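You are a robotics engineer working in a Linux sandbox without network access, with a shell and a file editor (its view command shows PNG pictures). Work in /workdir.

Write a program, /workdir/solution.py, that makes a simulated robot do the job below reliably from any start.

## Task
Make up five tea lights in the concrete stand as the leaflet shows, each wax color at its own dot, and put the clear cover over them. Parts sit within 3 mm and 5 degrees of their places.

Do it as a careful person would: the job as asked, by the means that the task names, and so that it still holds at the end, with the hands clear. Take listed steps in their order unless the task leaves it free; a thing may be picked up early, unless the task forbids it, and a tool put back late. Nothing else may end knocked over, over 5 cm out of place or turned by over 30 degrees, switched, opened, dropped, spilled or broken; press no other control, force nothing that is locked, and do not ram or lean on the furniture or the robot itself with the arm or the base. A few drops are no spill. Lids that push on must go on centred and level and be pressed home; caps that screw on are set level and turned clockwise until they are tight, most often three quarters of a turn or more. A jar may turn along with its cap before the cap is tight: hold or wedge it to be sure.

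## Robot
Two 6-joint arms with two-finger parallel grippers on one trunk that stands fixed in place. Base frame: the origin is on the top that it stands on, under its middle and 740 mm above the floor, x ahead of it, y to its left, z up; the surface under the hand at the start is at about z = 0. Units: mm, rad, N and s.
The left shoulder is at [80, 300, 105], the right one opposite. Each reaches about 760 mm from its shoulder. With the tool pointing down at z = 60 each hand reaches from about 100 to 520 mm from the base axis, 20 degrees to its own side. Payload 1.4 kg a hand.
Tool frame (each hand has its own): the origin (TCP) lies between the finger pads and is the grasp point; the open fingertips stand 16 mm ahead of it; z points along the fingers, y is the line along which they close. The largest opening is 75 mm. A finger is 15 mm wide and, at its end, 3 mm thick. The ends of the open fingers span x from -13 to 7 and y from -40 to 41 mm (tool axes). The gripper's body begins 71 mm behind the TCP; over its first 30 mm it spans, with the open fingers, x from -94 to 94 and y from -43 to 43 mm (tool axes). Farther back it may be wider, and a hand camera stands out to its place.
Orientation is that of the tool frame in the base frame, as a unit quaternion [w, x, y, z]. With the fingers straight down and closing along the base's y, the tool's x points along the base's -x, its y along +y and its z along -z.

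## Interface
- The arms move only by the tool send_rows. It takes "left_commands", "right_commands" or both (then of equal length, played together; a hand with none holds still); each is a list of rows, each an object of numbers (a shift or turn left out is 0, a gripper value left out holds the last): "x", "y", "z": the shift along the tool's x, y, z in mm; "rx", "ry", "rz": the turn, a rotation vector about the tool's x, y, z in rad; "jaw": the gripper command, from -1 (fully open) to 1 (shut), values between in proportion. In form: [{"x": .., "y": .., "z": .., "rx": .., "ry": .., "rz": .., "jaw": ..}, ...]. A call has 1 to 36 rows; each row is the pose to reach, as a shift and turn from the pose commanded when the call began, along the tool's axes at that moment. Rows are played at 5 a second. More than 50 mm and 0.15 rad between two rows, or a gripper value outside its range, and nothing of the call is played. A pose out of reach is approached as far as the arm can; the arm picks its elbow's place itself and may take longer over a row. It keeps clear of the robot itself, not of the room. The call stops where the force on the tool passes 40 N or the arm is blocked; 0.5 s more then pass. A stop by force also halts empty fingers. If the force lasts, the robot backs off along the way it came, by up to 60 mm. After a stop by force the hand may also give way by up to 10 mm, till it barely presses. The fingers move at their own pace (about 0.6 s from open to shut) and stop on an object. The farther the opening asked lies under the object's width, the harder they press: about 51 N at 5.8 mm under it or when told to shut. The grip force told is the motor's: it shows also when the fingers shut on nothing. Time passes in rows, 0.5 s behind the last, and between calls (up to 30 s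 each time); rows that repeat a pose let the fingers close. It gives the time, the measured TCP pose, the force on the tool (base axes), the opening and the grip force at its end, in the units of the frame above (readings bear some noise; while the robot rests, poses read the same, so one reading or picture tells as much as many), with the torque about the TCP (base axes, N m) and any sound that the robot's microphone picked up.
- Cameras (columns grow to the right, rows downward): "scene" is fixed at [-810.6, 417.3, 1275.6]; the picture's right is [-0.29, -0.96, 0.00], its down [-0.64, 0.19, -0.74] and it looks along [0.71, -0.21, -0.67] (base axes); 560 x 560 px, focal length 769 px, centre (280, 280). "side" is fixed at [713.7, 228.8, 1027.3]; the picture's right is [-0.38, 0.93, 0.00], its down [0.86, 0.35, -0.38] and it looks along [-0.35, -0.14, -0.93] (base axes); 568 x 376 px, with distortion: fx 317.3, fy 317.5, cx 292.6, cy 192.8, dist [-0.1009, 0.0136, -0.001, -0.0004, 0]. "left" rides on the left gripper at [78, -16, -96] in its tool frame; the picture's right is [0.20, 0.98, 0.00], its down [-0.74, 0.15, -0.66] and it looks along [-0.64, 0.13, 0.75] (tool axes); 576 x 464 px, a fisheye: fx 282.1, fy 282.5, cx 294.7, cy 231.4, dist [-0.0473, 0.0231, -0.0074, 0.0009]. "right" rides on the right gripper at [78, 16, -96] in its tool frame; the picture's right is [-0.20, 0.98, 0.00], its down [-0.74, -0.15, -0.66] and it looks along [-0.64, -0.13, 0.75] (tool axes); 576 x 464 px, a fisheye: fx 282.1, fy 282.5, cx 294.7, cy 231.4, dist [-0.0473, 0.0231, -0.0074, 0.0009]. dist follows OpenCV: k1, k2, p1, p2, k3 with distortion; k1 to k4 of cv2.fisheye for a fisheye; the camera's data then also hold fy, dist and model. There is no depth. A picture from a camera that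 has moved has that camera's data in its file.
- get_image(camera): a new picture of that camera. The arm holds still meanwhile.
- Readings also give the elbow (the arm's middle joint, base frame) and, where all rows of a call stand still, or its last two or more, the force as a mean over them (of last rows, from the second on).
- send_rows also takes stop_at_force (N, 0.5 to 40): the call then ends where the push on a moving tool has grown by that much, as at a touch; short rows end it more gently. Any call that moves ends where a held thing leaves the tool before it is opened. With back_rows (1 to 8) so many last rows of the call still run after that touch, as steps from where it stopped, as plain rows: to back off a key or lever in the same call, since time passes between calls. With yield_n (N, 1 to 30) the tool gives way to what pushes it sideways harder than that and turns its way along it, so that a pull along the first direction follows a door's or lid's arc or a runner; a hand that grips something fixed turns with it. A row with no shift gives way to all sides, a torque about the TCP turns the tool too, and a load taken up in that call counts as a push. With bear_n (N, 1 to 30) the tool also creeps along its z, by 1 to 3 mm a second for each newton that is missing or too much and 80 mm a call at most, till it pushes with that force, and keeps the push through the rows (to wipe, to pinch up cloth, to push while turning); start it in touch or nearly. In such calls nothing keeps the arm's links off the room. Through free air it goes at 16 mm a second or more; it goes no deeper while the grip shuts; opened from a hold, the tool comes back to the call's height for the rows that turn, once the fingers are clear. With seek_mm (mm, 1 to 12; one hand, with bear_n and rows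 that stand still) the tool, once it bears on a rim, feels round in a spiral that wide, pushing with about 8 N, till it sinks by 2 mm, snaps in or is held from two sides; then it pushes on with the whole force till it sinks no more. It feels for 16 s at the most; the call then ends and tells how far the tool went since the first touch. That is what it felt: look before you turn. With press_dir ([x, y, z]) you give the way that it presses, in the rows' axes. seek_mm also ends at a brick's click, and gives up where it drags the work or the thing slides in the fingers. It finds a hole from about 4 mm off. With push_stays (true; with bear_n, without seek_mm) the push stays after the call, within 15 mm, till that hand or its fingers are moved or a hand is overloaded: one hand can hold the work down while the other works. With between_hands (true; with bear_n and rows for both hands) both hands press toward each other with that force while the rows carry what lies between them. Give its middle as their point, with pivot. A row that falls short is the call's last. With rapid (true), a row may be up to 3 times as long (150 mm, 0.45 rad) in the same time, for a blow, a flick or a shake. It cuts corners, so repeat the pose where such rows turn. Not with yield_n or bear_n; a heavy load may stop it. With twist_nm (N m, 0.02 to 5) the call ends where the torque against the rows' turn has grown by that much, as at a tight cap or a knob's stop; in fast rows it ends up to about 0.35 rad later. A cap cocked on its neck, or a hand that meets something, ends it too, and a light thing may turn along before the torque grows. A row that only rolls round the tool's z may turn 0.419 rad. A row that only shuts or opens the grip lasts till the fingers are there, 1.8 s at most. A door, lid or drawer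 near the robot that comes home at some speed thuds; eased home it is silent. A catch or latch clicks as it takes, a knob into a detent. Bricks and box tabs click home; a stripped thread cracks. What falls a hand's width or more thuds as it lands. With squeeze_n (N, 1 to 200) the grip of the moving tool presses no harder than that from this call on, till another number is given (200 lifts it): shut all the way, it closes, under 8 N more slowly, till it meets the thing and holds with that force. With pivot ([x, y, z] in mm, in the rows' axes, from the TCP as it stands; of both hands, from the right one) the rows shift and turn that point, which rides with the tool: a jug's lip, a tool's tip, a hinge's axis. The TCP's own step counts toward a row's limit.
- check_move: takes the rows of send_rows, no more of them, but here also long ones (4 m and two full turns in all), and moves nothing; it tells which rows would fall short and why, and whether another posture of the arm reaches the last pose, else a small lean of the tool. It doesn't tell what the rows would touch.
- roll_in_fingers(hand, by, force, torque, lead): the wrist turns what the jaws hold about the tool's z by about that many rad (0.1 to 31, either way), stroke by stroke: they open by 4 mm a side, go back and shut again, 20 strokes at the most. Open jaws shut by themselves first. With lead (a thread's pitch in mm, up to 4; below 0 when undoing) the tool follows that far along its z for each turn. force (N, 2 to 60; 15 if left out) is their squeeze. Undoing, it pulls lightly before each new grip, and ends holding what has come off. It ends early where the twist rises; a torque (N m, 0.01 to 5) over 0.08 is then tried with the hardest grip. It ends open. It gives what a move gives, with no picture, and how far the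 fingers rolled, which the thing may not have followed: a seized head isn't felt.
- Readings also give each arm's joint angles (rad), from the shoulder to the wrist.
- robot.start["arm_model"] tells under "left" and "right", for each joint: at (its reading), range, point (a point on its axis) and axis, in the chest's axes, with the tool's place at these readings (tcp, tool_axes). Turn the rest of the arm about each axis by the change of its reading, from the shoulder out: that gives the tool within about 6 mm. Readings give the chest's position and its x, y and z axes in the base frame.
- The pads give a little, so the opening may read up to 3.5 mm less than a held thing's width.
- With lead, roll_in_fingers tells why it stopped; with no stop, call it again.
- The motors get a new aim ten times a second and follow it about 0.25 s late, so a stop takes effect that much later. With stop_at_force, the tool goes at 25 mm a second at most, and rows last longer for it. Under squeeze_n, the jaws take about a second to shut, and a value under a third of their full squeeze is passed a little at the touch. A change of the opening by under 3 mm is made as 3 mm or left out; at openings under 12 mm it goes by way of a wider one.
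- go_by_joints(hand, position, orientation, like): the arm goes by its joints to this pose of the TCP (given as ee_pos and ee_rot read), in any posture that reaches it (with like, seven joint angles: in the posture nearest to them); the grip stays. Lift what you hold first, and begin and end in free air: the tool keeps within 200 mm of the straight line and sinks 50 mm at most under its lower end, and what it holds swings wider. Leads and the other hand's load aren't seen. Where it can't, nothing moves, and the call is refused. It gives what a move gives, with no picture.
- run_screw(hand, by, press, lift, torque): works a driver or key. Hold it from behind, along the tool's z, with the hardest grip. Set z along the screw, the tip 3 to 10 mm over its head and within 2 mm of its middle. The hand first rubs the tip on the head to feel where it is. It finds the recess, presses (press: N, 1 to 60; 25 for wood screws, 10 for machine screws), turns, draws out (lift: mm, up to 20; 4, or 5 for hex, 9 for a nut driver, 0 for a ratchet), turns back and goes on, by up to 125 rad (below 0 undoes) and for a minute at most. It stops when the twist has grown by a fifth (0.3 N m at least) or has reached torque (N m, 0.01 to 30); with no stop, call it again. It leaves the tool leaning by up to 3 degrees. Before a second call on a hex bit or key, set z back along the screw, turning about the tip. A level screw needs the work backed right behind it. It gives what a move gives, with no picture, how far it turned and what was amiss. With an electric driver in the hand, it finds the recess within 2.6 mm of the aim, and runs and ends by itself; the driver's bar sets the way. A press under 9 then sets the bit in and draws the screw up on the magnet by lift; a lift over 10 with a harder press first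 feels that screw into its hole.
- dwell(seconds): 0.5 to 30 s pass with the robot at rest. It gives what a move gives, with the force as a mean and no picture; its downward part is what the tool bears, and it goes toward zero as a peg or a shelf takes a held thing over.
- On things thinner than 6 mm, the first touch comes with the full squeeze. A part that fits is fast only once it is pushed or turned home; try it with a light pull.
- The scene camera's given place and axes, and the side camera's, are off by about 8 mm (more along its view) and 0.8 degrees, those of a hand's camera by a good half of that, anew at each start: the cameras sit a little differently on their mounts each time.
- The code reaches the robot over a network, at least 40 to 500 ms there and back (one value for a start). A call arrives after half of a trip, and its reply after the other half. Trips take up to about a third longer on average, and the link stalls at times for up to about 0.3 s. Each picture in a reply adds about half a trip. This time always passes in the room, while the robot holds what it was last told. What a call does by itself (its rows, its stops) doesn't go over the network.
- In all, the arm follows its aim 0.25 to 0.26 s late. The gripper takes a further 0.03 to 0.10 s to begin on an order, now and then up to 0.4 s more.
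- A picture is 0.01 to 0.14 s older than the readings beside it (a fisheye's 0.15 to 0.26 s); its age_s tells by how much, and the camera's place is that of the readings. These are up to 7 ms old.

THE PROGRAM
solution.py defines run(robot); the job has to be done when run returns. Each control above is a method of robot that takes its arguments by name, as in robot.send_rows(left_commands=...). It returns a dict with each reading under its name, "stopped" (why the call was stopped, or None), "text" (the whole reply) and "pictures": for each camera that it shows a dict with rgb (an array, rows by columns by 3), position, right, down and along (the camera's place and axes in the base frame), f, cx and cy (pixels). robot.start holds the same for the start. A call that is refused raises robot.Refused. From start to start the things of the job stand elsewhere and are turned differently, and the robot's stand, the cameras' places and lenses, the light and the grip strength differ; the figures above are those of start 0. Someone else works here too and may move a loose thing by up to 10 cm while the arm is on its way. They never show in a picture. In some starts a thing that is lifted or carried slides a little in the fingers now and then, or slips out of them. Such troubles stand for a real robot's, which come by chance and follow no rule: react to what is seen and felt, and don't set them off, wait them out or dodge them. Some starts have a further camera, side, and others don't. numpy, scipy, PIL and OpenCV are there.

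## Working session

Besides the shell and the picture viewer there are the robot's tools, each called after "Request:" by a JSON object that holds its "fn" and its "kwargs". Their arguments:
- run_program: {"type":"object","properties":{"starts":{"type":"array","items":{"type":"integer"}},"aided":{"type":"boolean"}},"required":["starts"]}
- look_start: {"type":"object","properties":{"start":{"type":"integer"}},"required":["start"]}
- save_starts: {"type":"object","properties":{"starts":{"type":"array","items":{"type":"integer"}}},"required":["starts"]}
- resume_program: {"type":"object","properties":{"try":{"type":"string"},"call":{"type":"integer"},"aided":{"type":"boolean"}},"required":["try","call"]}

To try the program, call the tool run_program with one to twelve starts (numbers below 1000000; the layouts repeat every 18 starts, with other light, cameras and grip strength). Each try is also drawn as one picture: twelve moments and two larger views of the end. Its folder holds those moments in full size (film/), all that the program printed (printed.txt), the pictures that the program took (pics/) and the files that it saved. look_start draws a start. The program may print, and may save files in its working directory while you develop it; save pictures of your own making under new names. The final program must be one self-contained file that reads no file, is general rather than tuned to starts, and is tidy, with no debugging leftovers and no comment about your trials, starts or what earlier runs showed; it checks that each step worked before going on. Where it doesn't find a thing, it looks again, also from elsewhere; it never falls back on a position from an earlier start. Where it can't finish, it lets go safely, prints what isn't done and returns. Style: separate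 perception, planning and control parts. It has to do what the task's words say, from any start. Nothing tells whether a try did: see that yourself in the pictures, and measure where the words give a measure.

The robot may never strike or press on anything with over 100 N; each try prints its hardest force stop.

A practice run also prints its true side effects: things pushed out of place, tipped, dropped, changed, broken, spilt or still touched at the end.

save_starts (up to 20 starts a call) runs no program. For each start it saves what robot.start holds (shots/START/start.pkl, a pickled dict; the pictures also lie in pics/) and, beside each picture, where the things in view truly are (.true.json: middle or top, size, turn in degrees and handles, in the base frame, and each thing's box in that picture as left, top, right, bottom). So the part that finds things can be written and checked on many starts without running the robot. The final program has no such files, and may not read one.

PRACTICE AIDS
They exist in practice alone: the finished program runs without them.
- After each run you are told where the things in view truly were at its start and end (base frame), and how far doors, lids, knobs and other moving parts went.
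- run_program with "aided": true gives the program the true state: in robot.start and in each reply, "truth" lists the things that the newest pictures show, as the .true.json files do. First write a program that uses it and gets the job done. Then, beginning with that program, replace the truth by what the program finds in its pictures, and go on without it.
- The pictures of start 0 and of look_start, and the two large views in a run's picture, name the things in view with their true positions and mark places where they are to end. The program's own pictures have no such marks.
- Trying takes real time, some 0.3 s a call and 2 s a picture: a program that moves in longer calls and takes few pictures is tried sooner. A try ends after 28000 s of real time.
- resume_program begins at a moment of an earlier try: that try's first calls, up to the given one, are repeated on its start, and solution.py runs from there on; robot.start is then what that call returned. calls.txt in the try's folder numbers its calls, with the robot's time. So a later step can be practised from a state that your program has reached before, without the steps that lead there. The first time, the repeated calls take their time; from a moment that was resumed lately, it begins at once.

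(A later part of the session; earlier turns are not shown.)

```bash
cd /workdir && cat src/s5_scene.py && sed -n 100,230p src/s3_edges.py
```

```text
from s4_estimate import *  # dev
# ======================================================================================
# Perception, part 5: the map of the table
# ======================================================================================

LAYERS = ("cup", "wick", "wax")  # what goes into each pocket, in this order
ON_TOP = "top"  # stands for a pocket where the cover's place is meant
FOUND, ABSENT, UNCLEAR = "found", "absent", "unclear"
GONE = 2  # so many looks in a row must lack a thing
WIDEST = {"cup": 18.0, "wick": 20.0, "wax": 45.0, "stand": 36.0, "cover": 20.0}  # how far off each is known again
ROUND_FREEDOM = [5.0, 5.0, 2.0, 0.004, 0.004, 0.001]
LONG_FREEDOM = [5.0, 5.0, 5.0, 0.03, 0.03, 0.05]
CELLS = grid(np.arange(-100.0, 860.0, 25.0), np.arange(-700.0, 760.0, 25.0), [0.0])[:, :, 0]


@dataclass
class Shot:
    """A hand camera's view, with the posture that it was taken in."""
    hand: str
    q: np.ndarray
    slack: float
    view: View
    with_leaflet: np.ndarray  # the view's mask as it is with the leaflet left in


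class Scene:
    """What is known of the things on the table, and of the parts in the stand."""

    def __init__(self, start, estimate):
        self.estimate = estimate
        self.things = []
        self.stacks = {pocket: [] for pocket in [*range(len(POCKETS)), ON_TOP]}  # what is in the stand, bottom first
        self.dots = np.zeros((len(POCKETS), len(HUES)))  # votes for the colour of each pocket's dot
        self.carried = None
        self.open_view, self.busy_view = {}, {}  # what each camera can see, with its hand open or holding a part
        for hand in HANDS:
            picture, tool = start["pictures"][hand], estimate.tool(hand)
            fingers = fit_fingers(View(picture, estimate.camera(hand)), tool, start[hand + "_opening"])
            estimate.sight(hand, None, fingers)
            self.open_view[hand], self.busy_view[hand] = (View(picture, estimate.camera(hand)) for _ in range(2))
            self.open_view[hand].hide_gripper(estimate.tool(hand), FULL_OPENING)
            self.busy_view[hand].hide_spheres(estimate.tool(hand)([[0.0, 0.0, FINGERTIP]]), [28.0])
            for opening in (0.0, 35.0):
                self.busy_view[hand].hide_gripper(estimate.tool(hand), opening)
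        overviews = {name: self._masked(picture, name if name in HANDS else None, FULL_OPENING)
                     for name, picture in start["pictures"].items()}
        self.leaflet = None
        self.place_leaflet(list(overviews.values()))
        self.looks, self.grey_looks = np.zeros(CELLS.shape[:2]), np.zeros(CELLS.shape[:2])
        self.table = self._table_cells(overviews["scene"])

    def _table_cells(self, view):
        """The cells in reach that an overview doesn't show to be off the table."""
        view.hide_leaflet(self.leaflet, 10.0)
        maybe = (~view.shows(CELLS) | is_grey(view, CELLS, 0.3)).astype(np.uint8)
        in_reach = np.min([norm(CELLS - ARM_BASE[hand]) for hand in HANDS], 0) < 800.0
        beside = self.leaflet.local(CELLS)
        on_top = (leaflet_distance(beside) > 0.0) & (np.abs(beside[..., 0]) < HALF_TABLE) & (beside[..., 1] < 130.0)
        return (cv2.dilate(maybe, np.ones((3, 3))) > 0) & in_reach & on_top

    def place_leaflet(self, views):
        robot = np.vstack([robot_spheres(hand, self.estimate.joints(hand))[0] for hand in HANDS])
        self.leaflet = find_leaflet(views, robot, self.leaflet)

    def _masked(self, picture, carrier, opening):
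        view = View(picture, self.estimate.camera(carrier) if carrier else Camera(picture))
        view.hide_mast()
        for hand in HANDS:
            if hand == carrier:
                view.hide_gripper(self.estimate.tool(hand), opening)
                view.hide_spheres(*column_spheres(hand))
            else:
                centres, radii = robot_spheres(hand, self.estimate.joints(hand))
                view.hide_spheres(centres, radii + 8.0)
        return view

    def shot(self, hand, picture, opening):
        view = self._masked(picture, hand, opening)
        shot = Shot(hand, self.estimate.q[hand], self.estimate.slack[hand], view, view.clear.copy())
        view.hide_leaflet(self.leaflet, 8.0)
        return shot

    # ---- what the map tells

    def of_kind(self, kind):
        """The things of a kind on the table, save those that are missed at their places."""
        return [thing for thing in self.things if thing.kind == kind and thing.misses < GONE]

    def one(self, kind):
        return next(iter(self.of_kind(kind)), None)

    @property
    def stand(self):
        """The stand where it was last seen."""
        return next(thing for thing in self.things if thing.kind == "stand")

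    @property
    def filled(self):
        return [len(self.stacks[pocket]) for pocket in range(len(POCKETS))]

    @property
    def seated(self):
        return [part for parts in self.stacks.values() for part in parts]

    def pockets_without(self, kind):
        pockets = range(len(POCKETS)) if kind in LAYERS else [ON_TOP]
        return [pocket for pocket in pockets if all(part.kind != kind for part in self.stacks[pocket])]

    def lacking(self, kind):
        """How many more things of a kind there should be on the table."""
        wanted = 1 if kind == "stand" else len(self.pockets_without(kind))
        return wanted - len(self.of_kind(kind)) - (self.carried is not None and self.carried.kind == kind)

    def middle(self, pocket):
        return self.stand.pose([0.0 if pocket == ON_TOP else POCKETS[pocket], 0.0, 0.0])

    def pocket(self, pocket):
        """Where the next part goes: the middle of the pocket, or of the cup in it."""
        return at_height(self.stacks[pocket][0].place, 0.0) if self.stacks[pocket] else self.middle(pocket)

    def pockets_for(self, thing):
        """The pockets that lack a part; a wax blank has only the one with its colour."""
        pockets = self.pockets_without(thing.kind)
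        if thing.kind == "wax":
            blanks = [thing] + [blank for blank in self.of_kind("wax") if blank is not thing]
            likeness = unit(np.array([blank.votes for blank in blanks])) @ unit(self.dots[pockets]).T
            pairs = zip(*linear_sum_assignment(-likeness))
            pockets = [pockets[k] for row, k in pairs if row == 0 and likeness[0, k] > 0.3]
        return pockets

    def solids(self, without=()):
        """Upright cylinders (x, y, top, radius) and boxes (pose, top) that stand for all but some things."""
        things = [thing for thing in self.things + self.seated if thing not in without]
        girth = {"cup": RADIUS["cup"] + 0.6, "wick": 2.5, "wax": RADIUS["wax"] + 0.6}
        cylinders = [(*(thing.place + HEIGHT[thing.kind] * UP), girth[thing.kind])
                     for thing in things if thing.kind in RADIUS]
        boxes = [(thing.pose, HEIGHT[thing.kind]) for thing in things if thing.kind not in RADIUS]
        return np.reshape(cylinders, (-1, 4)), boxes

    def room(self, place, without=None):
        """Distance of a place from the nearest known thing."""
        distances = [leaflet_distance(self.leaflet.local(place)) + 10.0, norm(place[:2]) - 45.0]
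        for thing in self.things:
            local = thing.pose.local(place)[:2]
            if thing is not without and thing.misses < GONE:
                distances.append(norm(local) - RADIUS[thing.kind] if thing.kind in RADIUS
                                 else box_distance(np.abs(local) - OUTLINE))
        return min(distances)

    def bare_places(self):
        """Places with bare table all round."""
        bare = cv2.erode((self.grey_looks > 0.6 * self.looks).astype(np.uint8), np.ones((3, 3))) > 0
        return [place for place in CELLS[bare]
                if place[0] > 120.0 and all(bearing(hand, place)[1] > 170.0 for hand in HANDS)]

    # ---- what the hands change

    def take(self, thing):
        self.things.remove(thing)
        self.carried, thing.tried = thing, []

    def put(self, pose):
        """The carried thing now stands on the table."""
        self.estimate.loosen(self.carried, 3.0, pose)
        self.things.append(self.carried)
        self.carried = None

    def lose(self, pose):
        """The carried thing has fallen from a pose, and has to be looked for."""
        self.carried.misses = GONE
        self.put(pose)

    def seat(self, pocket):
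        """The carried part now sits in a pocket."""
        part = self.estimate.add(self.carried.kind, Pose(self.stand.pose.local(self.pocket(pocket))), 1.0)
        part.stand, self.carried = self.stand, None
        self.stacks[pocket].append(part)
        self.estimate.loosen(part.stand, 0.3)
        return part

    def unseat(self, pocket, thing):
        """The top part of a pocket is out of it again, and counts as the carried thing that it was before."""
        self.stacks[pocket].pop()
        self.carried = thing

    # ---- what the pictures tell

    def outline(self, kind, pose, eye, thing=None):
        """The edges of a thing at a pose that other things leave in sight, and their share of them all."""
        local_eye, seated = pose.local(eye), thing is not None and thing.stand is not None
        if kind in RADIUS:
            whole = part_outline(kind, local_eye, seated)
        else:
            whole = stand_outline(local_eye, self.filled) if kind == "stand" else cover_outline(local_eye)
        hiding = [(other.place + HEIGHT[other.kind] * UP, RADIUS[other.kind])
                  for other in self.of_kind("cup") + self.of_kind("wax") if other is not thing]
        if kind != "stand" and not seated and self.one("stand"):
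            hiding += [(self.stand.pose([along, 0.0, 32.0 if self.seated else 18.0]), 27.0)
                       for along in np.linspace(-100.0, 100.0, 9)]
        part = unhidden(whole, local_eye, [(*pose.local(top), radius) for top, radius in hiding])
        return part, len(part) / max(len(whole), 1)

    def match(self, view, kind, pose, reach, thing=None):
        """Fits a thing within `reach` of a pose. Returns the verdict and the fit."""
        eye = view.camera.pose.p
        distance, height = norm(eye - pose.p), eye[2] - pose.p[2]
        steep_enough = height > distance * (0.25 if distance < 200.0 else 0.4 if kind in RADIUS else 0.3)
        farthest = 240.0 if pose.p[2] and kind in RADIUS else 380.0 if kind == "wick" else 480.0
        if distance > farthest or not steep_enough:
            return UNCLEAR, None
        if kind in RADIUS:
            least = 0.45 if thing else 0.55
        else:
            least = 0.14 if thing and distance < 220.0 else 0.3
        outline, share = self.outline(kind, pose, eye, thing)
        if len(outline) < 8 or share * view.shows(pose(outline.points)).mean() < least:
            return UNCLEAR, None
        if kind in RADIUS:
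            found = fit(view, outline, search(view, outline, pose, reach), ROUND_FREEDOM)
        else:
            pose = search(view, outline, pose, reach, reach / 250.0)
            found = fit(view, self.outline(kind, pose, eye, thing)[0], pose, LONG_FREEDOM, (4.0, 3.0, 2.0, 1.5))
        found.seen *= share
        if found.seen > least and self._bears_out(view, kind, found, thing):
            return self._judge_ends(view, found.pose, reach > 12.0) if kind == "stand" else FOUND, found
        plain = found.seen > (0.85 if kind in RADIUS else 0.5) and distance < 300.0 and height > 0.55 * distance
        return ABSENT if plain and found.support < (0.55 if kind in ("wick", "wax") else 0.45) else UNCLEAR, found

    def _judge_ends(self, view, pose, mistakable):
        """The verdict on a stand by its ends, as the rest of it fits as well when it is a pocket off."""
        def end_fit(end, beyond):
            tried = pose @ Pose(end * beyond * heading(0.0))
            outline = stand_outline(tried.local(view.camera.pose.p), self.filled)
            return fit(view, outline[end * outline.points[:, 0] > 74.0], tried, [0.5] * 3 + [0.001] * 3, (2.0,))

        ends = {end: found.support for end in (-1.0, 1.0) if (found := end_fit(end, 0.0)).seen > 0.35}
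        if min(ends.values(), default=1.0) < 0.25:
            return ABSENT
        rivals = {end: end_fit(end, POCKETS[3]) for end in ends if mistakable}
        margins = [ends[end] - rival.support for end, rival in rivals.items() if rival.seen > 0.35]
        return UNCLEAR if mistakable and min(margins, default=0.0) < 0.53 else FOUND

    @staticmethod
    def _bears_out(view, kind, found, thing):
        """Whether a fit is a thing of its kind. One that isn't expected has to look the part in more than its edges."""
        if kind == "wick" and thing and thing.stand:
            return found.support > 0.58
        if kind == "wick":
            known = thing and thing.hits > 1.0 and norm(found.pose.p - thing.place) < 4.0
            stem = None if known else stem_contrast(view, found.pose)
            return found.support > (0.65 if known else 0.75) and (stem is None or stem > 0.06)
        if kind in RADIUS and not thing:
            top = found.pose(HEIGHT[kind] * UP)
            around = circle(top, RADIUS[kind] + 8.0, BRIGHT, 16).points
            coloured, on_grey = colour_votes(view, top, 10.0)[1], is_grey(view, around, 0.3).mean() >= 0.4
            if coloured != (kind == "wax") or (kind == "cup" and not on_grey):
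                return False
        if kind in RADIUS:
            return found.support > (0.55 if kind == "cup" else 0.7)
        return found.support > 0.6 and len(found.outline) > 25 and (kind == "stand" or found.weakest > 0.4)

    def track(self, shot, thing):
        """Looks for a thing at its place, and takes in what is seen."""
        view, estimate = shot.view, self.estimate
        view.camera = estimate.camera(shot.hand)
        scale = norm(view.camera.pose.p - thing.place) / view.camera.focal[0]
        reach = np.clip(3.5 * scale * estimate.doubt(shot.hand, thing) + 2.0, 4.0, WIDEST[thing.kind])
        verdict, found = self.match(view, thing.kind, thing.pose, reach, thing)
        if verdict == FOUND and thing.votes.any() and reach > 12.0:
            votes = colour_votes(view, found.pose(HEIGHT["wax"] * UP), 10.0)[0]
            verdict = FOUND if unit(votes) @ unit(thing.votes) > 0.7 else UNCLEAR
        if verdict == FOUND and not self._take_in(shot, thing, found):
            verdict = UNCLEAR
            if found.support > 0.75 and found.seen > 0.4 and not (thing.stand or thing.faint):
                estimate.loosen(thing, 3.0)
                verdict = FOUND if self._take_in(shot, thing, found) else UNCLEAR
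        thing.misses += verdict == ABSENT
        return verdict

    def track_top(self, shot, cover):
        """Corrects the cover's place by a shot from right above it. Returns whether that shows it."""
        self.observe(shot)
        pose, score = cover_top(shot.view, cover.pose)
        print(f"top {score:.1f} {norm(pose.p - cover.place):.1f}")  # dev
        if score > 2.6:
            self.estimate.loosen(cover, 0.0, pose)
        return score > 2.6

    def _take_in(self, shot, thing, found):
        view, blur = shot.view, 0.5 if thing.kind in ("cup", "cover") or thing.stand else 0.25
        if not self.estimate.sight(shot.hand, thing, found, blur):
            return False
        view.camera = self.estimate.camera(shot.hand)
        thing.hits += found.support * (200.0 / norm(view.camera.pose.p - thing.place)) ** 2
        thing.misses = 0
        if thing.kind == "wax":
            thing.votes += colour_votes(view, thing.place + HEIGHT["wax"] * UP, 10.0)[0]
        for pocket, level in enumerate(self.filled if thing.kind == "stand" else []):
            if not level:
                self.dots[pocket] += colour_votes(view, thing.pose([POCKETS[pocket], 0.0, FLOOR]), 5.0)[0]
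        return True

    def _enter(self, kind, pose, spread=40.0):
        """Puts a thing on the map. It is taken for the nearest one of its kind that is missed, if there is one."""
        missed = [thing for thing in self.things if thing.kind == kind and thing.misses >= GONE]
        if not missed:
            self.things.append(self.estimate.add(kind, pose, spread))
            return self.things[-1]
        thing = min(missed, key=lambda thing: norm(thing.place - pose.p))
        if norm(thing.place - pose.p) > 10.0:
            thing.tried = []
        self.estimate.loosen(thing, spread, pose)
        thing.votes, thing.hits, thing.misses = 0.0 * thing.votes, 0.0, 0
        return thing

    def discover(self, shot, kind):
        """Adds the things of a kind that a shot shows and the map lacks."""
        view = shot.view
        view.camera = self.estimate.camera(shot.hand)
        if kind == "stand":
            pose, score = stand_place(view)
            for old in [thing for thing in self.things if thing.kind == kind]:
                pose = on_table(*pose.p[:2], old.pose.yaw + wrap(pose.yaw - old.pose.yaw, np.pi))
            likely = score > (0.5 if self.seated else 0.7)
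            verdict, found = self.match(view, kind, pose, 14.0) if likely else (UNCLEAR, None)
            if verdict == FOUND and found.support > 0.78:
                self.dots[np.equal(self.filled, 0)] = 0.0
                self._take_in(shot, self._enter(kind, found.pose), found)
            return
        for place in wax_places(view) if kind == "wax" else ring_places(view, kind):
            near = norm(place - view.camera.pose.p) < 400.0 and self.table[norm(CELLS - place) < 30.0].any()
            if near and self.room(place, self.one("cover")) > RADIUS[kind] - 5.0:
                verdict, found = self.match(view, kind, Pose(place), 6.0 if kind == "wax" else 2.0)
                if verdict == FOUND:
                    self._take_in(shot, self._enter(kind, found.pose), found)

    def replay(self, shots):
        """Goes through shots with each arm's posture recalled, and then returns to the present ones."""
        estimate = self.estimate
        present = {hand: (estimate.q[hand], estimate.slack[hand]) for hand in HANDS}
        for shot in shots:
            estimate.recall(shot.hand, shot.q, shot.slack)
            yield shot
            shot.view.shed()
        for hand in HANDS:
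            estimate.recall(hand, *present[hand])

    def update(self, shot):
        """Tracks all things in a shot, the easiest first. Returns the verdict on each."""
        order = ("stand", "wax", "wick", "cup", "cover")
        verdicts = {thing: self.track(shot, thing) for kind in order for thing in self.things if thing.kind == kind}
        if self.one("stand"):
            in_sight = [part for parts in self.stacks.values() for part in parts
                        if part.kind == "cup" or part is parts[-1] and part.kind != "cover"]
            verdicts.update({part: self.track(shot, part) for part in in_sight})
        return verdicts

    def observe(self, shot):
        """Tracks what is on the map and adds what it lacks. Returns the verdict on each thing."""
        verdicts = self.update(shot)
        for kind in ("stand", *LAYERS):
            if self.lacking(kind) > 0 and (kind == "stand" or self.one("stand")):
                self.discover(shot, kind)
        return verdicts

    def survey(self, shots):
        """Fills the map from shots. Stand and wax, which can't be mistaken, first settle the arms' errors."""
        for kinds in (("stand",), ("wax",), ("cup", "wick")):
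            kinds = [kind for kind in kinds if self.lacking(kind) > 0]
            for shot in self.replay(shots if kinds else []):
                self.update(shot)
                for kind in kinds:
                    if kind != "stand" or self.lacking(kind):
                        self.discover(shot, kind)
        if self.lacking("cover"):
            missed = [thing for thing in self.things if thing.kind == "cover" and len(shots) < 10]
            area = (missed[0].place, 260.0) if missed else (CELLS[self.table].mean(0), 520.0)
            pose, score = cover_place([shot.view for shot in shots], *area)
            if score > 0.2:
                self._enter("cover", pose, 6.0)
        tally = Counter()
        for shot in self.replay(shots):
            for thing, verdict in self.update(shot).items():
                tally[thing] += (verdict == FOUND) - (verdict == ABSENT)
            shown = shows_well(shot.view, shot.view.camera, CELLS)
            self.looks += shown
            self.grey_looks += shown & is_grey(shot.view, CELLS, 0.55)
        self.things = [thing for thing in self.things if tally[thing] >= 0 or thing.kind == "stand"]
        for kind in LAYERS:
            for thing in sorted(self.of_kind(kind), key=lambda thing: thing.hits)[:max(-self.lacking(kind), 0)]:
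                self.things.remove(thing)
        if len(shots) > 15 and self.one("stand"):
            for shot in shots:
                shot.view.clear = shot.with_leaflet
            self.place_leaflet([shot.view for shot in shots])
            outline += lines([block[k - 1]], [block[k]], BRIGHT, step)
            outline += lines([foot[k - 1]], [foot[k]], SHINY, 2 * step)
    for along, level in zip(POCKETS, filled):
        outline += circle([along, 0.0, HEIGHT["stand"] - 1.0], POCKET_RADIUS, DARK, 24)
        if not level:
            dot = circle([along, 0.0, FLOOR], DOT_RADIUS, COLOURED, 20)
            outline += seen_through(dot, eye, np.array([along, 0.0, HEIGHT["stand"]]), POCKET_RADIUS - 2.5)
    cups = [(along, 0.0, FLOOR + HEIGHT["cup"], RADIUS["cup"] + 0.7) for along, level in zip(POCKETS, filled) if level]
    return unhidden(outline, eye, cups)


def cover_outline(eye):
    """The clear cover shows sharp edges only where a wall faces the camera and its top is seen steeply."""
    top = rectangle(OUTLINE - 0.3, HEIGHT["cover"])
    starts = np.roll(top, 1, 0)
    near = ((eye - top) * unit(np.cross(top - starts, UP))).sum(1) > 0.12 * (eye[2] - HEIGHT["cover"])
    outline = lines(starts[near], top[near], BRIGHT, 3.0, 4.0)
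    return outline[eye[2] - HEIGHT["cover"] > 0.55 * norm(outline.points - eye)]


def finger_outline(opening):
    one, other = ((FINGER + [0.0, opening / 2, 0.0]) * [1, side, 1] for side in (-1, 1))
    one[0], other[0] = (0.7 * finger[0] + 0.3 * finger[1] for finger in (one, other))
    return lines(one[:-1], one[1:], DARK, 3.5, 0.9) + lines(other[1:], other[:-1], DARK, 3.5, 0.9)


@dataclass
class Fit:
    """A fitted pose, the edges that bear it out, and the shares of the outline seen and borne out."""
    pose: Pose
    outline: Outline
    pixels: np.ndarray
    normals: np.ndarray
    seen: float
    support: float
    weakest: float = 0.0  # the support of the group of edges that has the least


def projected(view, outline, pose):
    """An outline's pixels, its outward normals there and how the pixels move as the pose is nudged."""
    points = pose(outline.points)
    pixels = view.camera.project(points)
    shifts = np.stack([view.camera.project(points + 0.01 * axis) - pixels for axis in np.eye(3)], -1) / 0.01
    along = (shifts @ (outline.tangents @ pose.R.T)[..., None])[..., 0]
    turns = np.cross((points - pose.p)[:, None], shifts)
    return pixels, unit(along[:, ::-1] * [-1.0, 1.0]), np.concatenate([shifts, turns], -1)


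def edge_strength(look, brightening, colouring):
    """How well the rise of brightness and of colourfulness, outward across an edge, suits its look."""
    shiny = np.maximum(np.maximum(-brightening, 0.7 * brightening), -colouring)
    return np.select([look == BRIGHT, look == DARK, look == COLOURED], [-brightening, brightening, -colouring], shiny)


def search(view, outline, pose, reach, swing=0.0):
    """The pose, shifted level by up to `reach` and turned by up to `swing`, that suits the edges best."""
    outline = outline[::len(outline) // 160 + 1]
    pixels, normals, moves = projected(view, outline, pose)
    steps = [np.linspace(-limit, limit, 2 * min(int(limit * np.median(norm(moves[..., k])) / 1.6 + 0.9), most) + 1)
             for k, limit, most in ((0, reach, 25), (1, reach, 25), (5, swing, 8))]
    steps = grid(*steps).reshape(-1, 3)
    shifted = pixels + np.einsum("npk,sk->snp", moves[..., [0, 1, 5]], steps)

    def strengths(outward):
        slopes = view.colours(shifted + outward * normals, view.slopes)
        return edge_strength(outline.look, (slopes[..., :2] * normals).sum(-1), (slopes[..., 2:] * normals).sum(-1))

    scores = strengths(0.0).mean(1) - 0.06 * (steps[:, :2] ** 2).sum(1) / reach**2
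    if (outline.look == SHINY).all():
        scores -= 0.7 * strengths(4.0).mean(1)
    x, y, yaw = steps[scores.argmax()]
    return pose.nudged(np.array([x, y, 0.0, 0.0, 0.0, yaw]))


def edge_offsets(view, outline, pixels, normals, reach):
    """How far along each normal the best edge (of shiny things, the outermost) lies, and which are distinct."""
    offsets = np.arange(-reach - 2.0, reach + 2.01, 0.5)
    along = np.linspace(-0.8, 0.8, 3)[:, None, None, None] * normals[:, None, ::-1] * [-1.0, 1.0]
    layers = view.colours(pixels[:, None] + offsets[:, None] * normals[:, None] + along, view.layers).mean(0)
    rise = gaussian_filter1d(layers, 1.5, axis=1, order=1)[:, 3:-3] * 2.0
    strength = edge_strength(outline.look[:, None], rise[..., 0], rise[..., 1])
    least = 0.8 + 0.02 * layers[..., 0].mean(1)
    inner = strength[:, 1:-1]
    strong = inner > np.maximum(least, 0.3 * inner.max(1))[:, None]
    crests = strong & (inner >= np.maximum(strength[:, :-2], strength[:, 2:]))
    outermost = (crests * np.arange(inner.shape[1])).argmax(1)
    rows, peak = np.arange(len(pixels)), np.where(outline.look == SHINY, outermost, inner.argmax(1)) + 1
    before, at, after = (strength[rows, peak + k] for k in (-1, 0, 1))
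    distinct = (at >= np.maximum(before, after)) & (at > least)
    between = np.clip(0.25 * (before - after) / (before - 2 * at + after - 1e-6), -0.5, 0.5)
    return offsets[peak + 3] + between, distinct


def fit(view, outline, pose, spread, reaches=(3.0, 2.0, 1.5)):
    """Fits a pose that is near already; `spread` tells how free its three shifts and three turns are."""
    whole = max(len(outline), 1)
    outline = outline[view.shows(pose(outline.points))]
    if len(outline) < 6:
        return Fit(pose, outline[:0], np.zeros((0, 2)), np.zeros((0, 2)), 0.0, 0.0)
    step = np.zeros(6)
    for reach in reaches:
        pixels, normals, moves = projected(view, outline, pose.nudged(step))
        offsets, distinct = edge_offsets(view, outline, pixels, normals, reach)
        slopes = np.einsum("np,npk->nk", normals, moves)
        change = np.zeros(6)
        for scale in (reach / 2, reach / 3, 0.5):
            weights = distinct / (1 + ((offsets - slopes @ change) / scale) ** 2) / 0.7**2
            change = np.linalg.solve(slopes.T @ (slopes * weights[:, None]) + np.diag(1 / np.square(spread)),
                                     slopes.T @ (weights * offsets) - step / np.square(spread))
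        step = step + change
    good = distinct & (np.abs(offsets - slopes @ change) < 1.0)
    groups = [good[outline.group == group] for group in np.unique(outline.group)]
    weakest = min((group.mean() for group in groups if len(group) > 7), default=0.0)
    return Fit(pose.nudged(step), outline[good], (pixels + offsets[:, None] * normals)[good], normals[good],
               len(outline) / whole, good.mean(), weakest)


def fit_fingers(view, tool, opening):
    """Fits the hand's own fingers, which show how its camera sits on it."""
    outline = finger_outline(opening)
    fits = [fit(view, outline, search(view, outline, tool.shifted(rise * UP), 14.0), [5.0] * 3 + [0.007] * 3)
            for rise in np.arange(-16.0, 16.1, 2.0)]
    return max(fits, key=lambda found: found.support)
```

```bash
cd /workdir && python3 lg.py 34_176 400 440 | cut -c1-150; python3 lg.py 34_175 400 415 | cut -c1-150;
```

```text
400 l put_in/glide 13 [ 0.8  0.2 -1.1] tcp [328.  169.7  76. ] p12 op 35.0 g 10.0 F [-0.2, -0.2, 0.4] 
401    PIC put_in/sight
402 l put_in/glide 13 [-5.5 -1.5 24.2] tcp [328.9 169.5  51.8] p12 op 35.0 g 10.8 F [-0.7, -0.5, -0.1] 
403    PIC put_in/sight
404 l leave/release/grip 2 [0. 0. 0.] tcp [328.1 169.3  52.2] p12 op 42.9 g 0.1 F [-0.1, -0.6, -0.2] 
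405 l leave/withdraw 5 [  1.8   1.5 -17. ] tcp [328.9 168.8  66.4] p12 op 42.9 g 0.0 F [1.2, 0.5, -1.7] 
406    PIC leave/sees_seated
407 l pick_cover/measure_cover/go 27 [-45.7 -31.4 -14. ] tcp [300.9 116.5  72.8] p0 op 74.9 g 0.1 F [0.0, -0.6, 0.0] 
408 l pick_cover/measure_cover/glide 13 [-0.9 -0.5 -1.1] tcp [301.  116.6  73. ] p0 op 74.9 g 0.0 F [0.2, 0.6, 0.3] 
409    PIC pick_cover/measure_cover
410 l pick_cover/measure_cover/go 20 [   8.1 -130.7    4.3] tcp [404.8  37.3  73.7] p0 op 74.9 g 0.0 F [0.9, -0.4, 1.0] 
411 l pick_cover/measure_cover/glide 13 [-1.2 -0.4 -2. ] tcp [404.7  36.7  74.1] p0 op 74.9 g 0.1 F [-0.9, 0.5, -0.4] 
412    PIC pick_cover/measure_cover
413 l pick_cover/measure_cover/go 22 [-26.5 146.9  17.5] tcp [300.6 140.2  54.2] p0 op 74.9 g 0.0 F [0.9, -0.9, 1.5] 
414 l pick_cover/measure_cover/glide 13 [ 0.2 -0.6 -2.5] tcp [300.6 140.2  54.5] p1 op 74.9 g 0.1 F [0.7, 0.2, 0.9] 
415    PIC pick_cover/measure_cover
416 l recover/grip 2 [0. 0. 0.] tcp [300.  140.3  54.3] p0 op 74.9 g 0.1 F [0.8, -1.0, 0.8] 
417 l recover/withdraw 5 [ -0.4  -0.7 -14.7] tcp [299.4 140.4  66.2] p0 op 74.9 g 0.2 F [0.6, -0.2, -0.8] 
418 r recover/grip 2 [0. 0. 0.] tcp [ 261.2 -288.9  169.8] p7 op 74.9 g 0.0 F [0.3, 0.7, 0.5] 
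419 l find/survey/go 24 [ 15.7 -52.6 -55.8] tcp [336.2 101.6 124.9] p6 op 74.9 g 0.1 F [0.4, 1.4, -0.3] 
420    PIC find/survey
421 l find/survey/go 11 [-0.5  0.5  0.7] tcp [334.1  99.5 125.1] p6 op 74.9 g 0.0 F [0.4, -0.5, -0.7] 
422    PIC find/survey
423 l find/survey/go 18 [-87.6  90.3  -3.9] tcp [452.1 123.1 140.2] p16 op 74.9 g 0.0 F [-1.1, 0.1, -1.2] 
424    PIC find/survey
425 l find/survey/hand/park/go 20 [ -77.5  409.8 -140.6] tcp [185.6 457.5 170.4] p7 op 74.9 g 0.1 F [1.1, 1.1, 0.3] 
426 r find/survey/go 23 [-99.2 438.   18.6] tcp [321.6 149.5 142. ] p29 op 74.9 g 0.0 F [5.3, 10.3, 4.4] 
427    PIC find/survey
428 r hand/park/go 23 [ 357.5 -160.3 -222. ] tcp [ 261.4 -288.7  170.1] p7 op 74.9 g 0.0 F [1.5, -0.3, 0.9] 
429 l pick_cover/measure_cover/go 20 [ 244.9 -321.7   52.7] tcp [305.   95.1  73.8] p0 op 74.9 g 0.1 F [0.4, 0.6, 0.3] 
430 l pick_cover/measure_cover/glide 13 [-2.9 -0.4 -2.1] tcp [304.9  95.3  73.5] p0 op 74.9 g 0.0 F [-0.9, -0.2, -0.9] 
431    PIC pick_cover/measure_cover
432 l pick_cover/measure_cover/go 20 [   9.1 -130.5    5.3] tcp [409.   16.2  69.7] p0 op 74.9 g 0.1 F [2.7, -1.2, 0.7] 
433 l pick_cover/measure_cover/glide 13 [-2.1 -0.2  2.2] tcp [409.4  15.7  70.7] p0 op 74.9 g 0.0 F [1.8, -0.4, 0.4] 
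434    PIC pick_cover/measure_cover
435 l pick_cover/measure_cover/go 22 [-24.8 146.5  15.4] tcp [304.3 117.3  53.9] p1 op 74.9 g 0.1 F [-0.8, -0.5, 1.1] 
436 l pick_cover/measure_cover/glide 13 [ 0.5 -1.2 -2.3] tcp [304.6 116.8  53.8] p1 op 74.9 g 0.2 F [1.0, -0.4, -0.1] 
437    PIC pick_cover/measure_cover
438 l recover/grip 2 [0. 0. 0.] tcp [304.  117.   53.8] p0 op 74.9 g 0.1 F [1.1, -1.2, 0.4] 
439 l recover/withdraw 5 [ -0.4  -1.  -15.2] tcp [303.9 117.   67.3] p0 op 74.9 g 0.1 F [0.0, 0.3, -0.8] 
440 r recover/grip 2 [0. 0. 0.] tcp [ 261.1 -289.   169.7] p7 op 74.9 g 0.1 F [1.1, -0.2, 0.3] 
400 l leave/release/grip 2 [0. 0. 0.] tcp [339.4 207.5  50.4] p3 op 42.4 g 0.0 F [-0.3, 0.2, 0.1] 
401 l leave/withdraw 5 [ -0.1  -0.3 -18.6] tcp [338.6 207.6  65.8] p3 op 42.4 g 0.1 F [-0.4, 0.4, -1.2] 
402    PIC leave/sees_seated
403 l find/survey/go 22 [-159.3  -70.6  -79.2] tcp [405.6  49.7 139.7] p15 op 74.6 g 0.0 F [-0.8, 2.2, -1.4] 
404    PIC find/survey
405 l find/survey/hand/park/go 21 [ -82.4  433.3 -151.2] tcp [186.4 457.6 169.1] p7 op 74.6 g 0.0 F [1.3, -0.1, 1.1] 
406 r find/survey/go 28 [278.9 516.  -26.5] tcp [408.9  85.7 143.8] p29 op 74.9 g 0.1 F [0.4, 0.4, 0.8] 
407    PIC find/survey
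408 r find/survey/go 15 [ 69.  -39.2 -43.7] tcp [349.2  19.4 138.7] p15 op 74.9 g 0.0 F [1.4, 0.8, 1.3] 
409    PIC find/survey
410 r find/survey/go 13 [-0.3 -0.3 -0.2] tcp [348.5  19.2 138.5] p15 op 74.9 g 0.0 F [2.2, 2.0, 0.7] 
411    PIC find/survey
412 r hand/park/go 33 [ 337.7  340.7 -147.6] tcp [ 185.9 -456.4  171. ] p7 op 74.9 g 0.0 F [1.0, -0.5, 0.7] 
413 l recover/grip 2 [0. 0. 0.] tcp [186.1 457.3 168.8] p7 op 74.6 g 0.1 F [1.3, 1.3, 1.0] 
414 r recover/grip 2 [0. 0. 0.] tcp [ 185.9 -456.4  171. ] p7 op 74.9 g 0.1 F [1.2, 0.2, 0.4] 
415 l find/survey/go 24 [ 230.4 -497.1   15.1] tcp [479.   -4.4 143.8] p29 op 74.6 g 0.1 F [-3.0, 2.8, -1.4] 
```

```bash
cd /workdir && python3 lg.py 34_176 -p 409 412 415 420 424 427 431 434 437 2>&1 | tail -3
```

```text
(no output)
```

View /workdir/tmp/m.png

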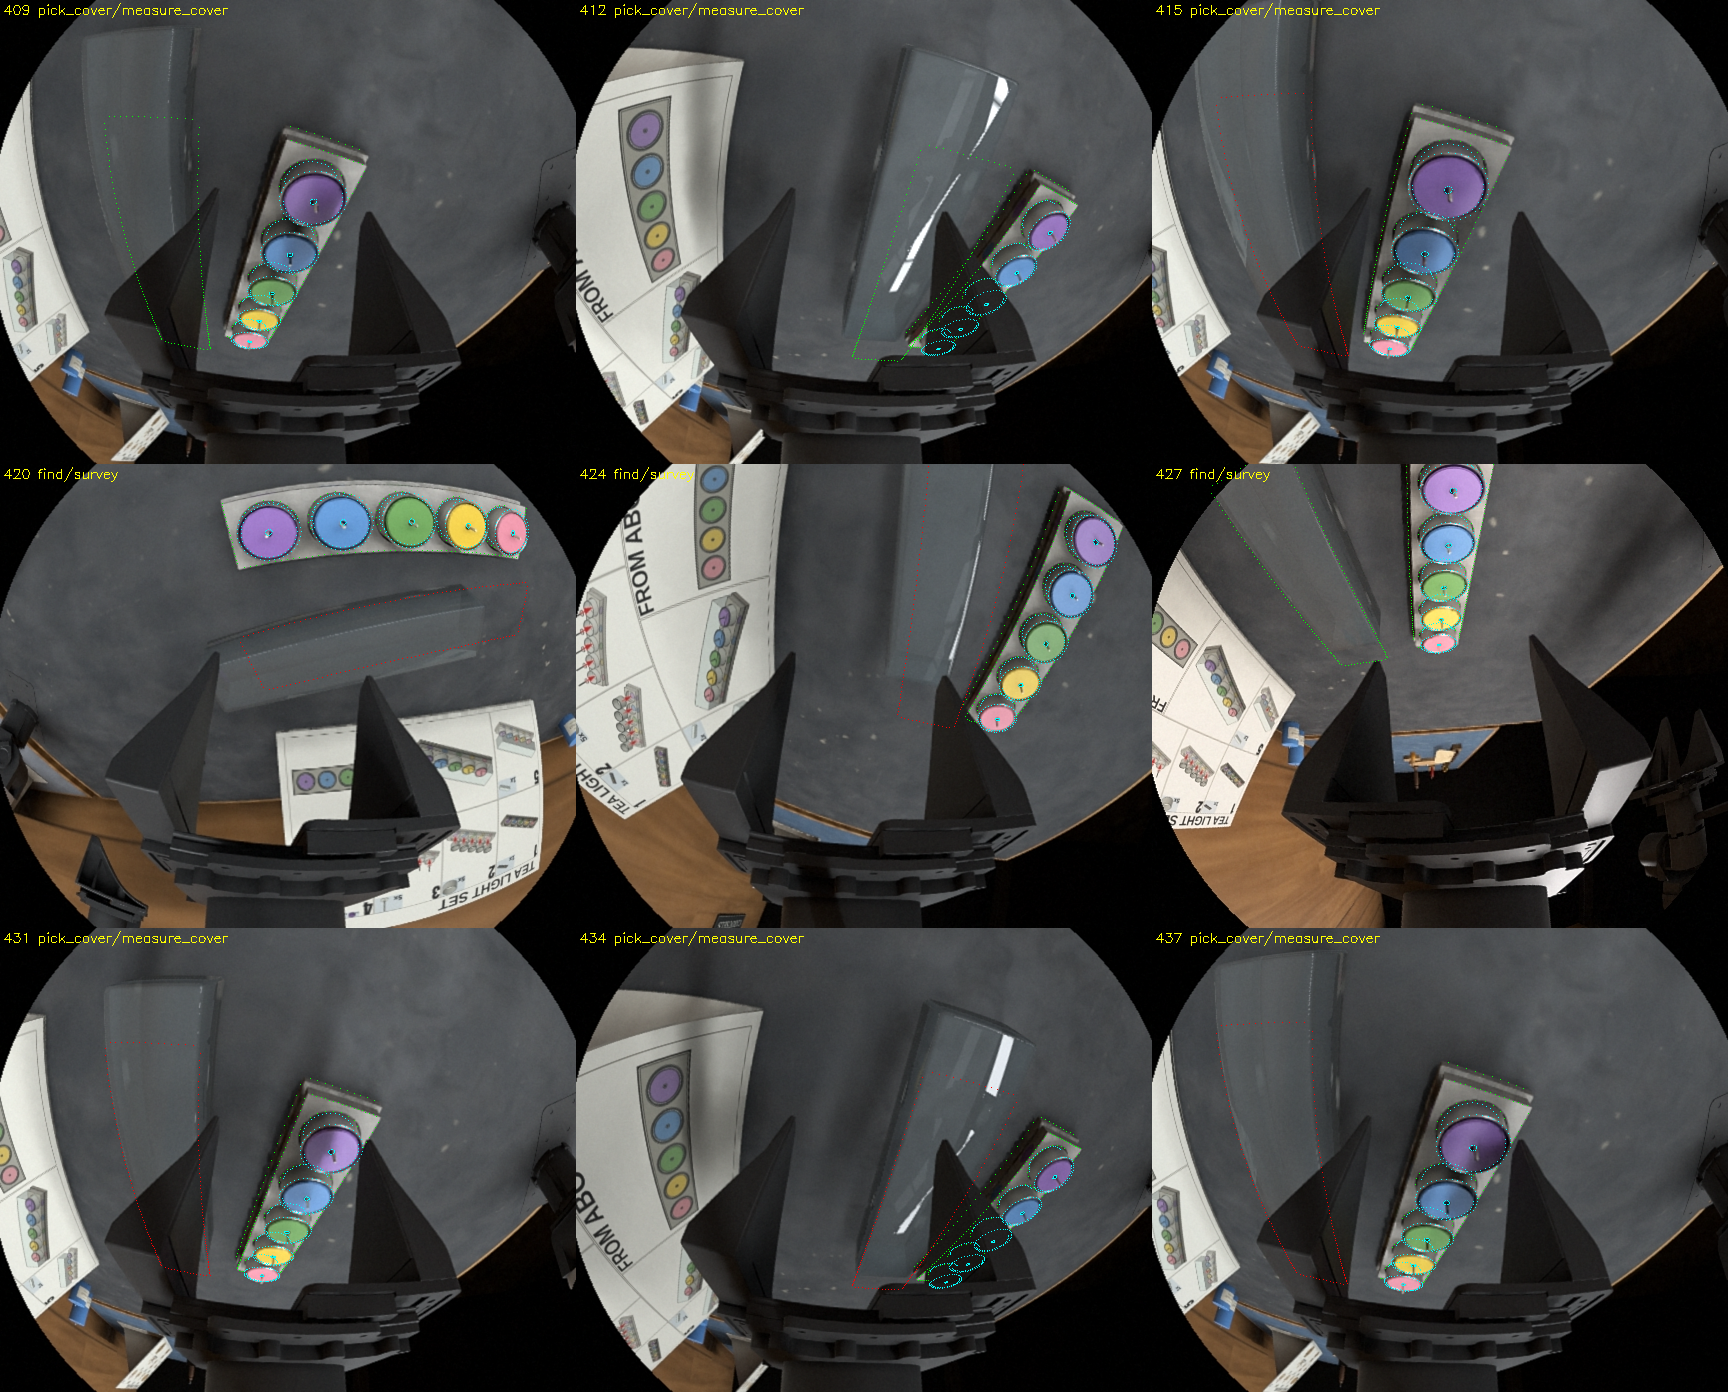

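```bash
cd /workdir && python3 lg.py 34_175 415 487 | grep -v "glide\|recover" | cut -c1-120; python3 lg.py 34_175 -p 404 407 409 433 437 483 2>&1 | tail -3
```

```text
415 l find/survey/go 24 [ 230.4 -497.1   15.1] tcp [479.   -4.4 143.8] p29 op 74.6 g 0.1 F [-3.0, 2.8, -1.4] 
416    PIC find/survey
417 l find/survey/hand/park/go 24 [ -68.   465.7 -281.2] tcp [187.2 457.8 169.5] p7 op 74.6 g 0.1 F [1.0, 0.2, -0.3] 
418 r find/survey/go 28 [ 64.6 504.9   0.8] tcp [535.7 -89.8 142.9] p29 op 74.9 g 0.0 F [-2.5, -1.3, -2.1] 
419    PIC find/survey
420 r find/survey/go 19 [-43.8  99.6  -6.1] tcp [482.2   4.7 137.9] p28 op 74.9 g 0.0 F [1.9, 0.0, 0.0] 
421    PIC find/survey
422 r find/survey/go 15 [103.5  30.9  -9.2] tcp [408.8  85.2 141.4] p29 op 74.9 g 0.1 F [-2.3, -2.1, -1.3] 
423    PIC find/survey
424 r hand/park/go 28 [ 321.5 -397.8 -288.1] tcp [ 186.1 -457.8  170.7] p7 op 74.9 g 0.1 F [2.1, -0.4, 0.8] 
425 l pick_cover/measure_cover/go 32 [ 141.1 -409.1   91.2] tcp [470.2 121.8  81.2] p2 op 74.6 g 0.0 F [1.7, -1.0, 0.4] 
427    PIC pick_cover/measure_cover
428 l pick_cover/measure_cover/go 10 [-18.5 -16.7  23.1] tcp [456.9 102.4  61.8] p1 op 74.6 g 0.0 F [-10.2, 4.7, -2.0] 
430    PIC pick_cover/measure_cover
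431 l pick_cover/centre_over/go 20 [-38.9  64.7  -7.3] tcp [524.9  74.4  68.1] p22 op 74.6 g 0.1 F [-7.8, 3.5, -0.4] 
433    PIC pick_cover/centre_over
435    PIC pick_cover/centre_over
437    PIC pick_cover/centre_over
441 l find/survey/go 27 [-101.4  -52.8  -36.2] tcp [481.1  -5.5 136.2] p28 op 74.6 g 0.0 F [3.7, -1.2, 0.3] 
442    PIC find/survey
443 l find/survey/hand/park/go 24 [ -68.   465.7 -281.2] tcp [186.8 457.9 171.4] p7 op 74.6 g 0.1 F [1.3, 1.0, -0.2] 
444 r find/survey/go 28 [ 64.4 505.5  -0.1] tcp [535.  -91.1 143.5] p29 op 74.9 g 0.0 F [-2.6, -1.8, -0.7] 
445    PIC find/survey
446 r find/survey/go 19 [-43.8  99.6  -6.1] tcp [482.4   4.2 137.5] p28 op 74.9 g 0.1 F [2.3, 0.6, 1.0] 
447    PIC find/survey
448 r find/survey/go 15 [103.6  30.9  -9.2] tcp [409.7  85.1 143.7] p29 op 74.9 g 0.0 F [-0.7, 0.1, 0.3] 
449    PIC find/survey
450 r hand/park/go 28 [ 321.5 -397.8 -288.1] tcp [ 185.8 -458.1  170. ] p7 op 74.9 g 0.0 F [2.6, -0.8, 1.3] 
453 l find/survey/go 24 [ 230.5 -497.2   15.3] tcp [478.4  -4.4 141. ] p29 op 74.6 g 0.1 F [-9.4, 7.1, -4.9] 
454    PIC find/survey
455 l find/survey/hand/park/go 24 [ -68.   465.7 -281.2] tcp [187.5 457.8 171.6] p7 op 74.6 g 0.0 F [1.1, 0.1, 0.9] 
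456 r find/survey/go 28 [ 64.3 505.4  -0.2] tcp [534.6 -91.  143. ] p29 op 74.9 g 0.0 F [-3.3, -3.2, -1.5] 
457    PIC find/survey
458 r find/survey/go 19 [-43.8  99.6  -6.1] tcp [481.7   3.7 138.3] p28 op 74.9 g 0.0 F [3.5, 1.6, 1.5] 
459    PIC find/survey
460 r find/survey/go 15 [103.6  30.9  -9.2] tcp [409.5  85.5 142.6] p29 op 74.9 g 0.1 F [-3.2, -3.3, -2.0] 
461    PIC find/survey
462 r hand/park/go 28 [ 321.3 -398.  -288.1] tcp [ 185.9 -457.5  169.7] p7 op 74.9 g 0.1 F [1.2, -1.5, 1.3] 
465 l find/survey/go 24 [ 230.4 -497.2   15.3] tcp [480.7  -4.8 141.5] p29 op 74.6 g 0.0 F [-1.2, 0.6, -1.4] 
466    PIC find/survey
467 l find/survey/hand/park/go 24 [ -68.   465.7 -281.2] tcp [186.9 458.1 170.8] p7 op 74.6 g 0.1 F [0.4, 2.0, 1.0] 
468 r find/survey/go 28 [ 64.2 505.4  -0.5] tcp [536.  -90.6 143. ] p29 op 74.9 g 0.0 F [-3.0, -2.3, -1.2] 
469    PIC find/survey
470 r find/survey/go 19 [-43.8  99.6  -6.1] tcp [482.6   4.3 137.6] p28 op 74.9 g 0.1 F [0.5, 0.3, 0.0] 
471    PIC find/survey
472 r find/survey/go 15 [103.6  30.8  -9.2] tcp [409.   86.3 140.1] p29 op 74.9 g 0.0 F [1.1, 0.5, 0.0] 
473    PIC find/survey
474 r hand/park/go 28 [ 321.4 -398.  -288.2] tcp [ 185.5 -456.9  170.5] p7 op 74.9 g 0.1 F [1.0, -0.2, 0.8] 
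475 l pick_cover/measure_cover/go 32 [ 141.1 -409.5   91.2] tcp [469.5 121.6  81.5] p1 op 74.6 g 0.0 F [-4.4, 1.6, -1.1]
477    PIC pick_cover/measure_cover
478 l pick_cover/measure_cover/go 10 [-18.7 -15.7  22.4] tcp [456.7 101.5  61.2] p0 op 74.6 g 0.1 F [1.7, 0.0, 1.8] 
480    PIC pick_cover/measure_cover
481 l pick_cover/centre_over/go 20 [-38.1  65.2  -9.9] tcp [525.4  73.4  70. ] p22 op 74.6 g 0.1 F [-0.9, 0.1, -0.1] 
483    PIC pick_cover/centre_over
485    PIC pick_cover/centre_over
487 l pick_cover/grasp/close_on/grip 6 [0. 0. 0.] tcp [526.3  73.9  40.9] p21 op 58.0 g 15.5 F [2.9, -1.0, 1.7] 
```

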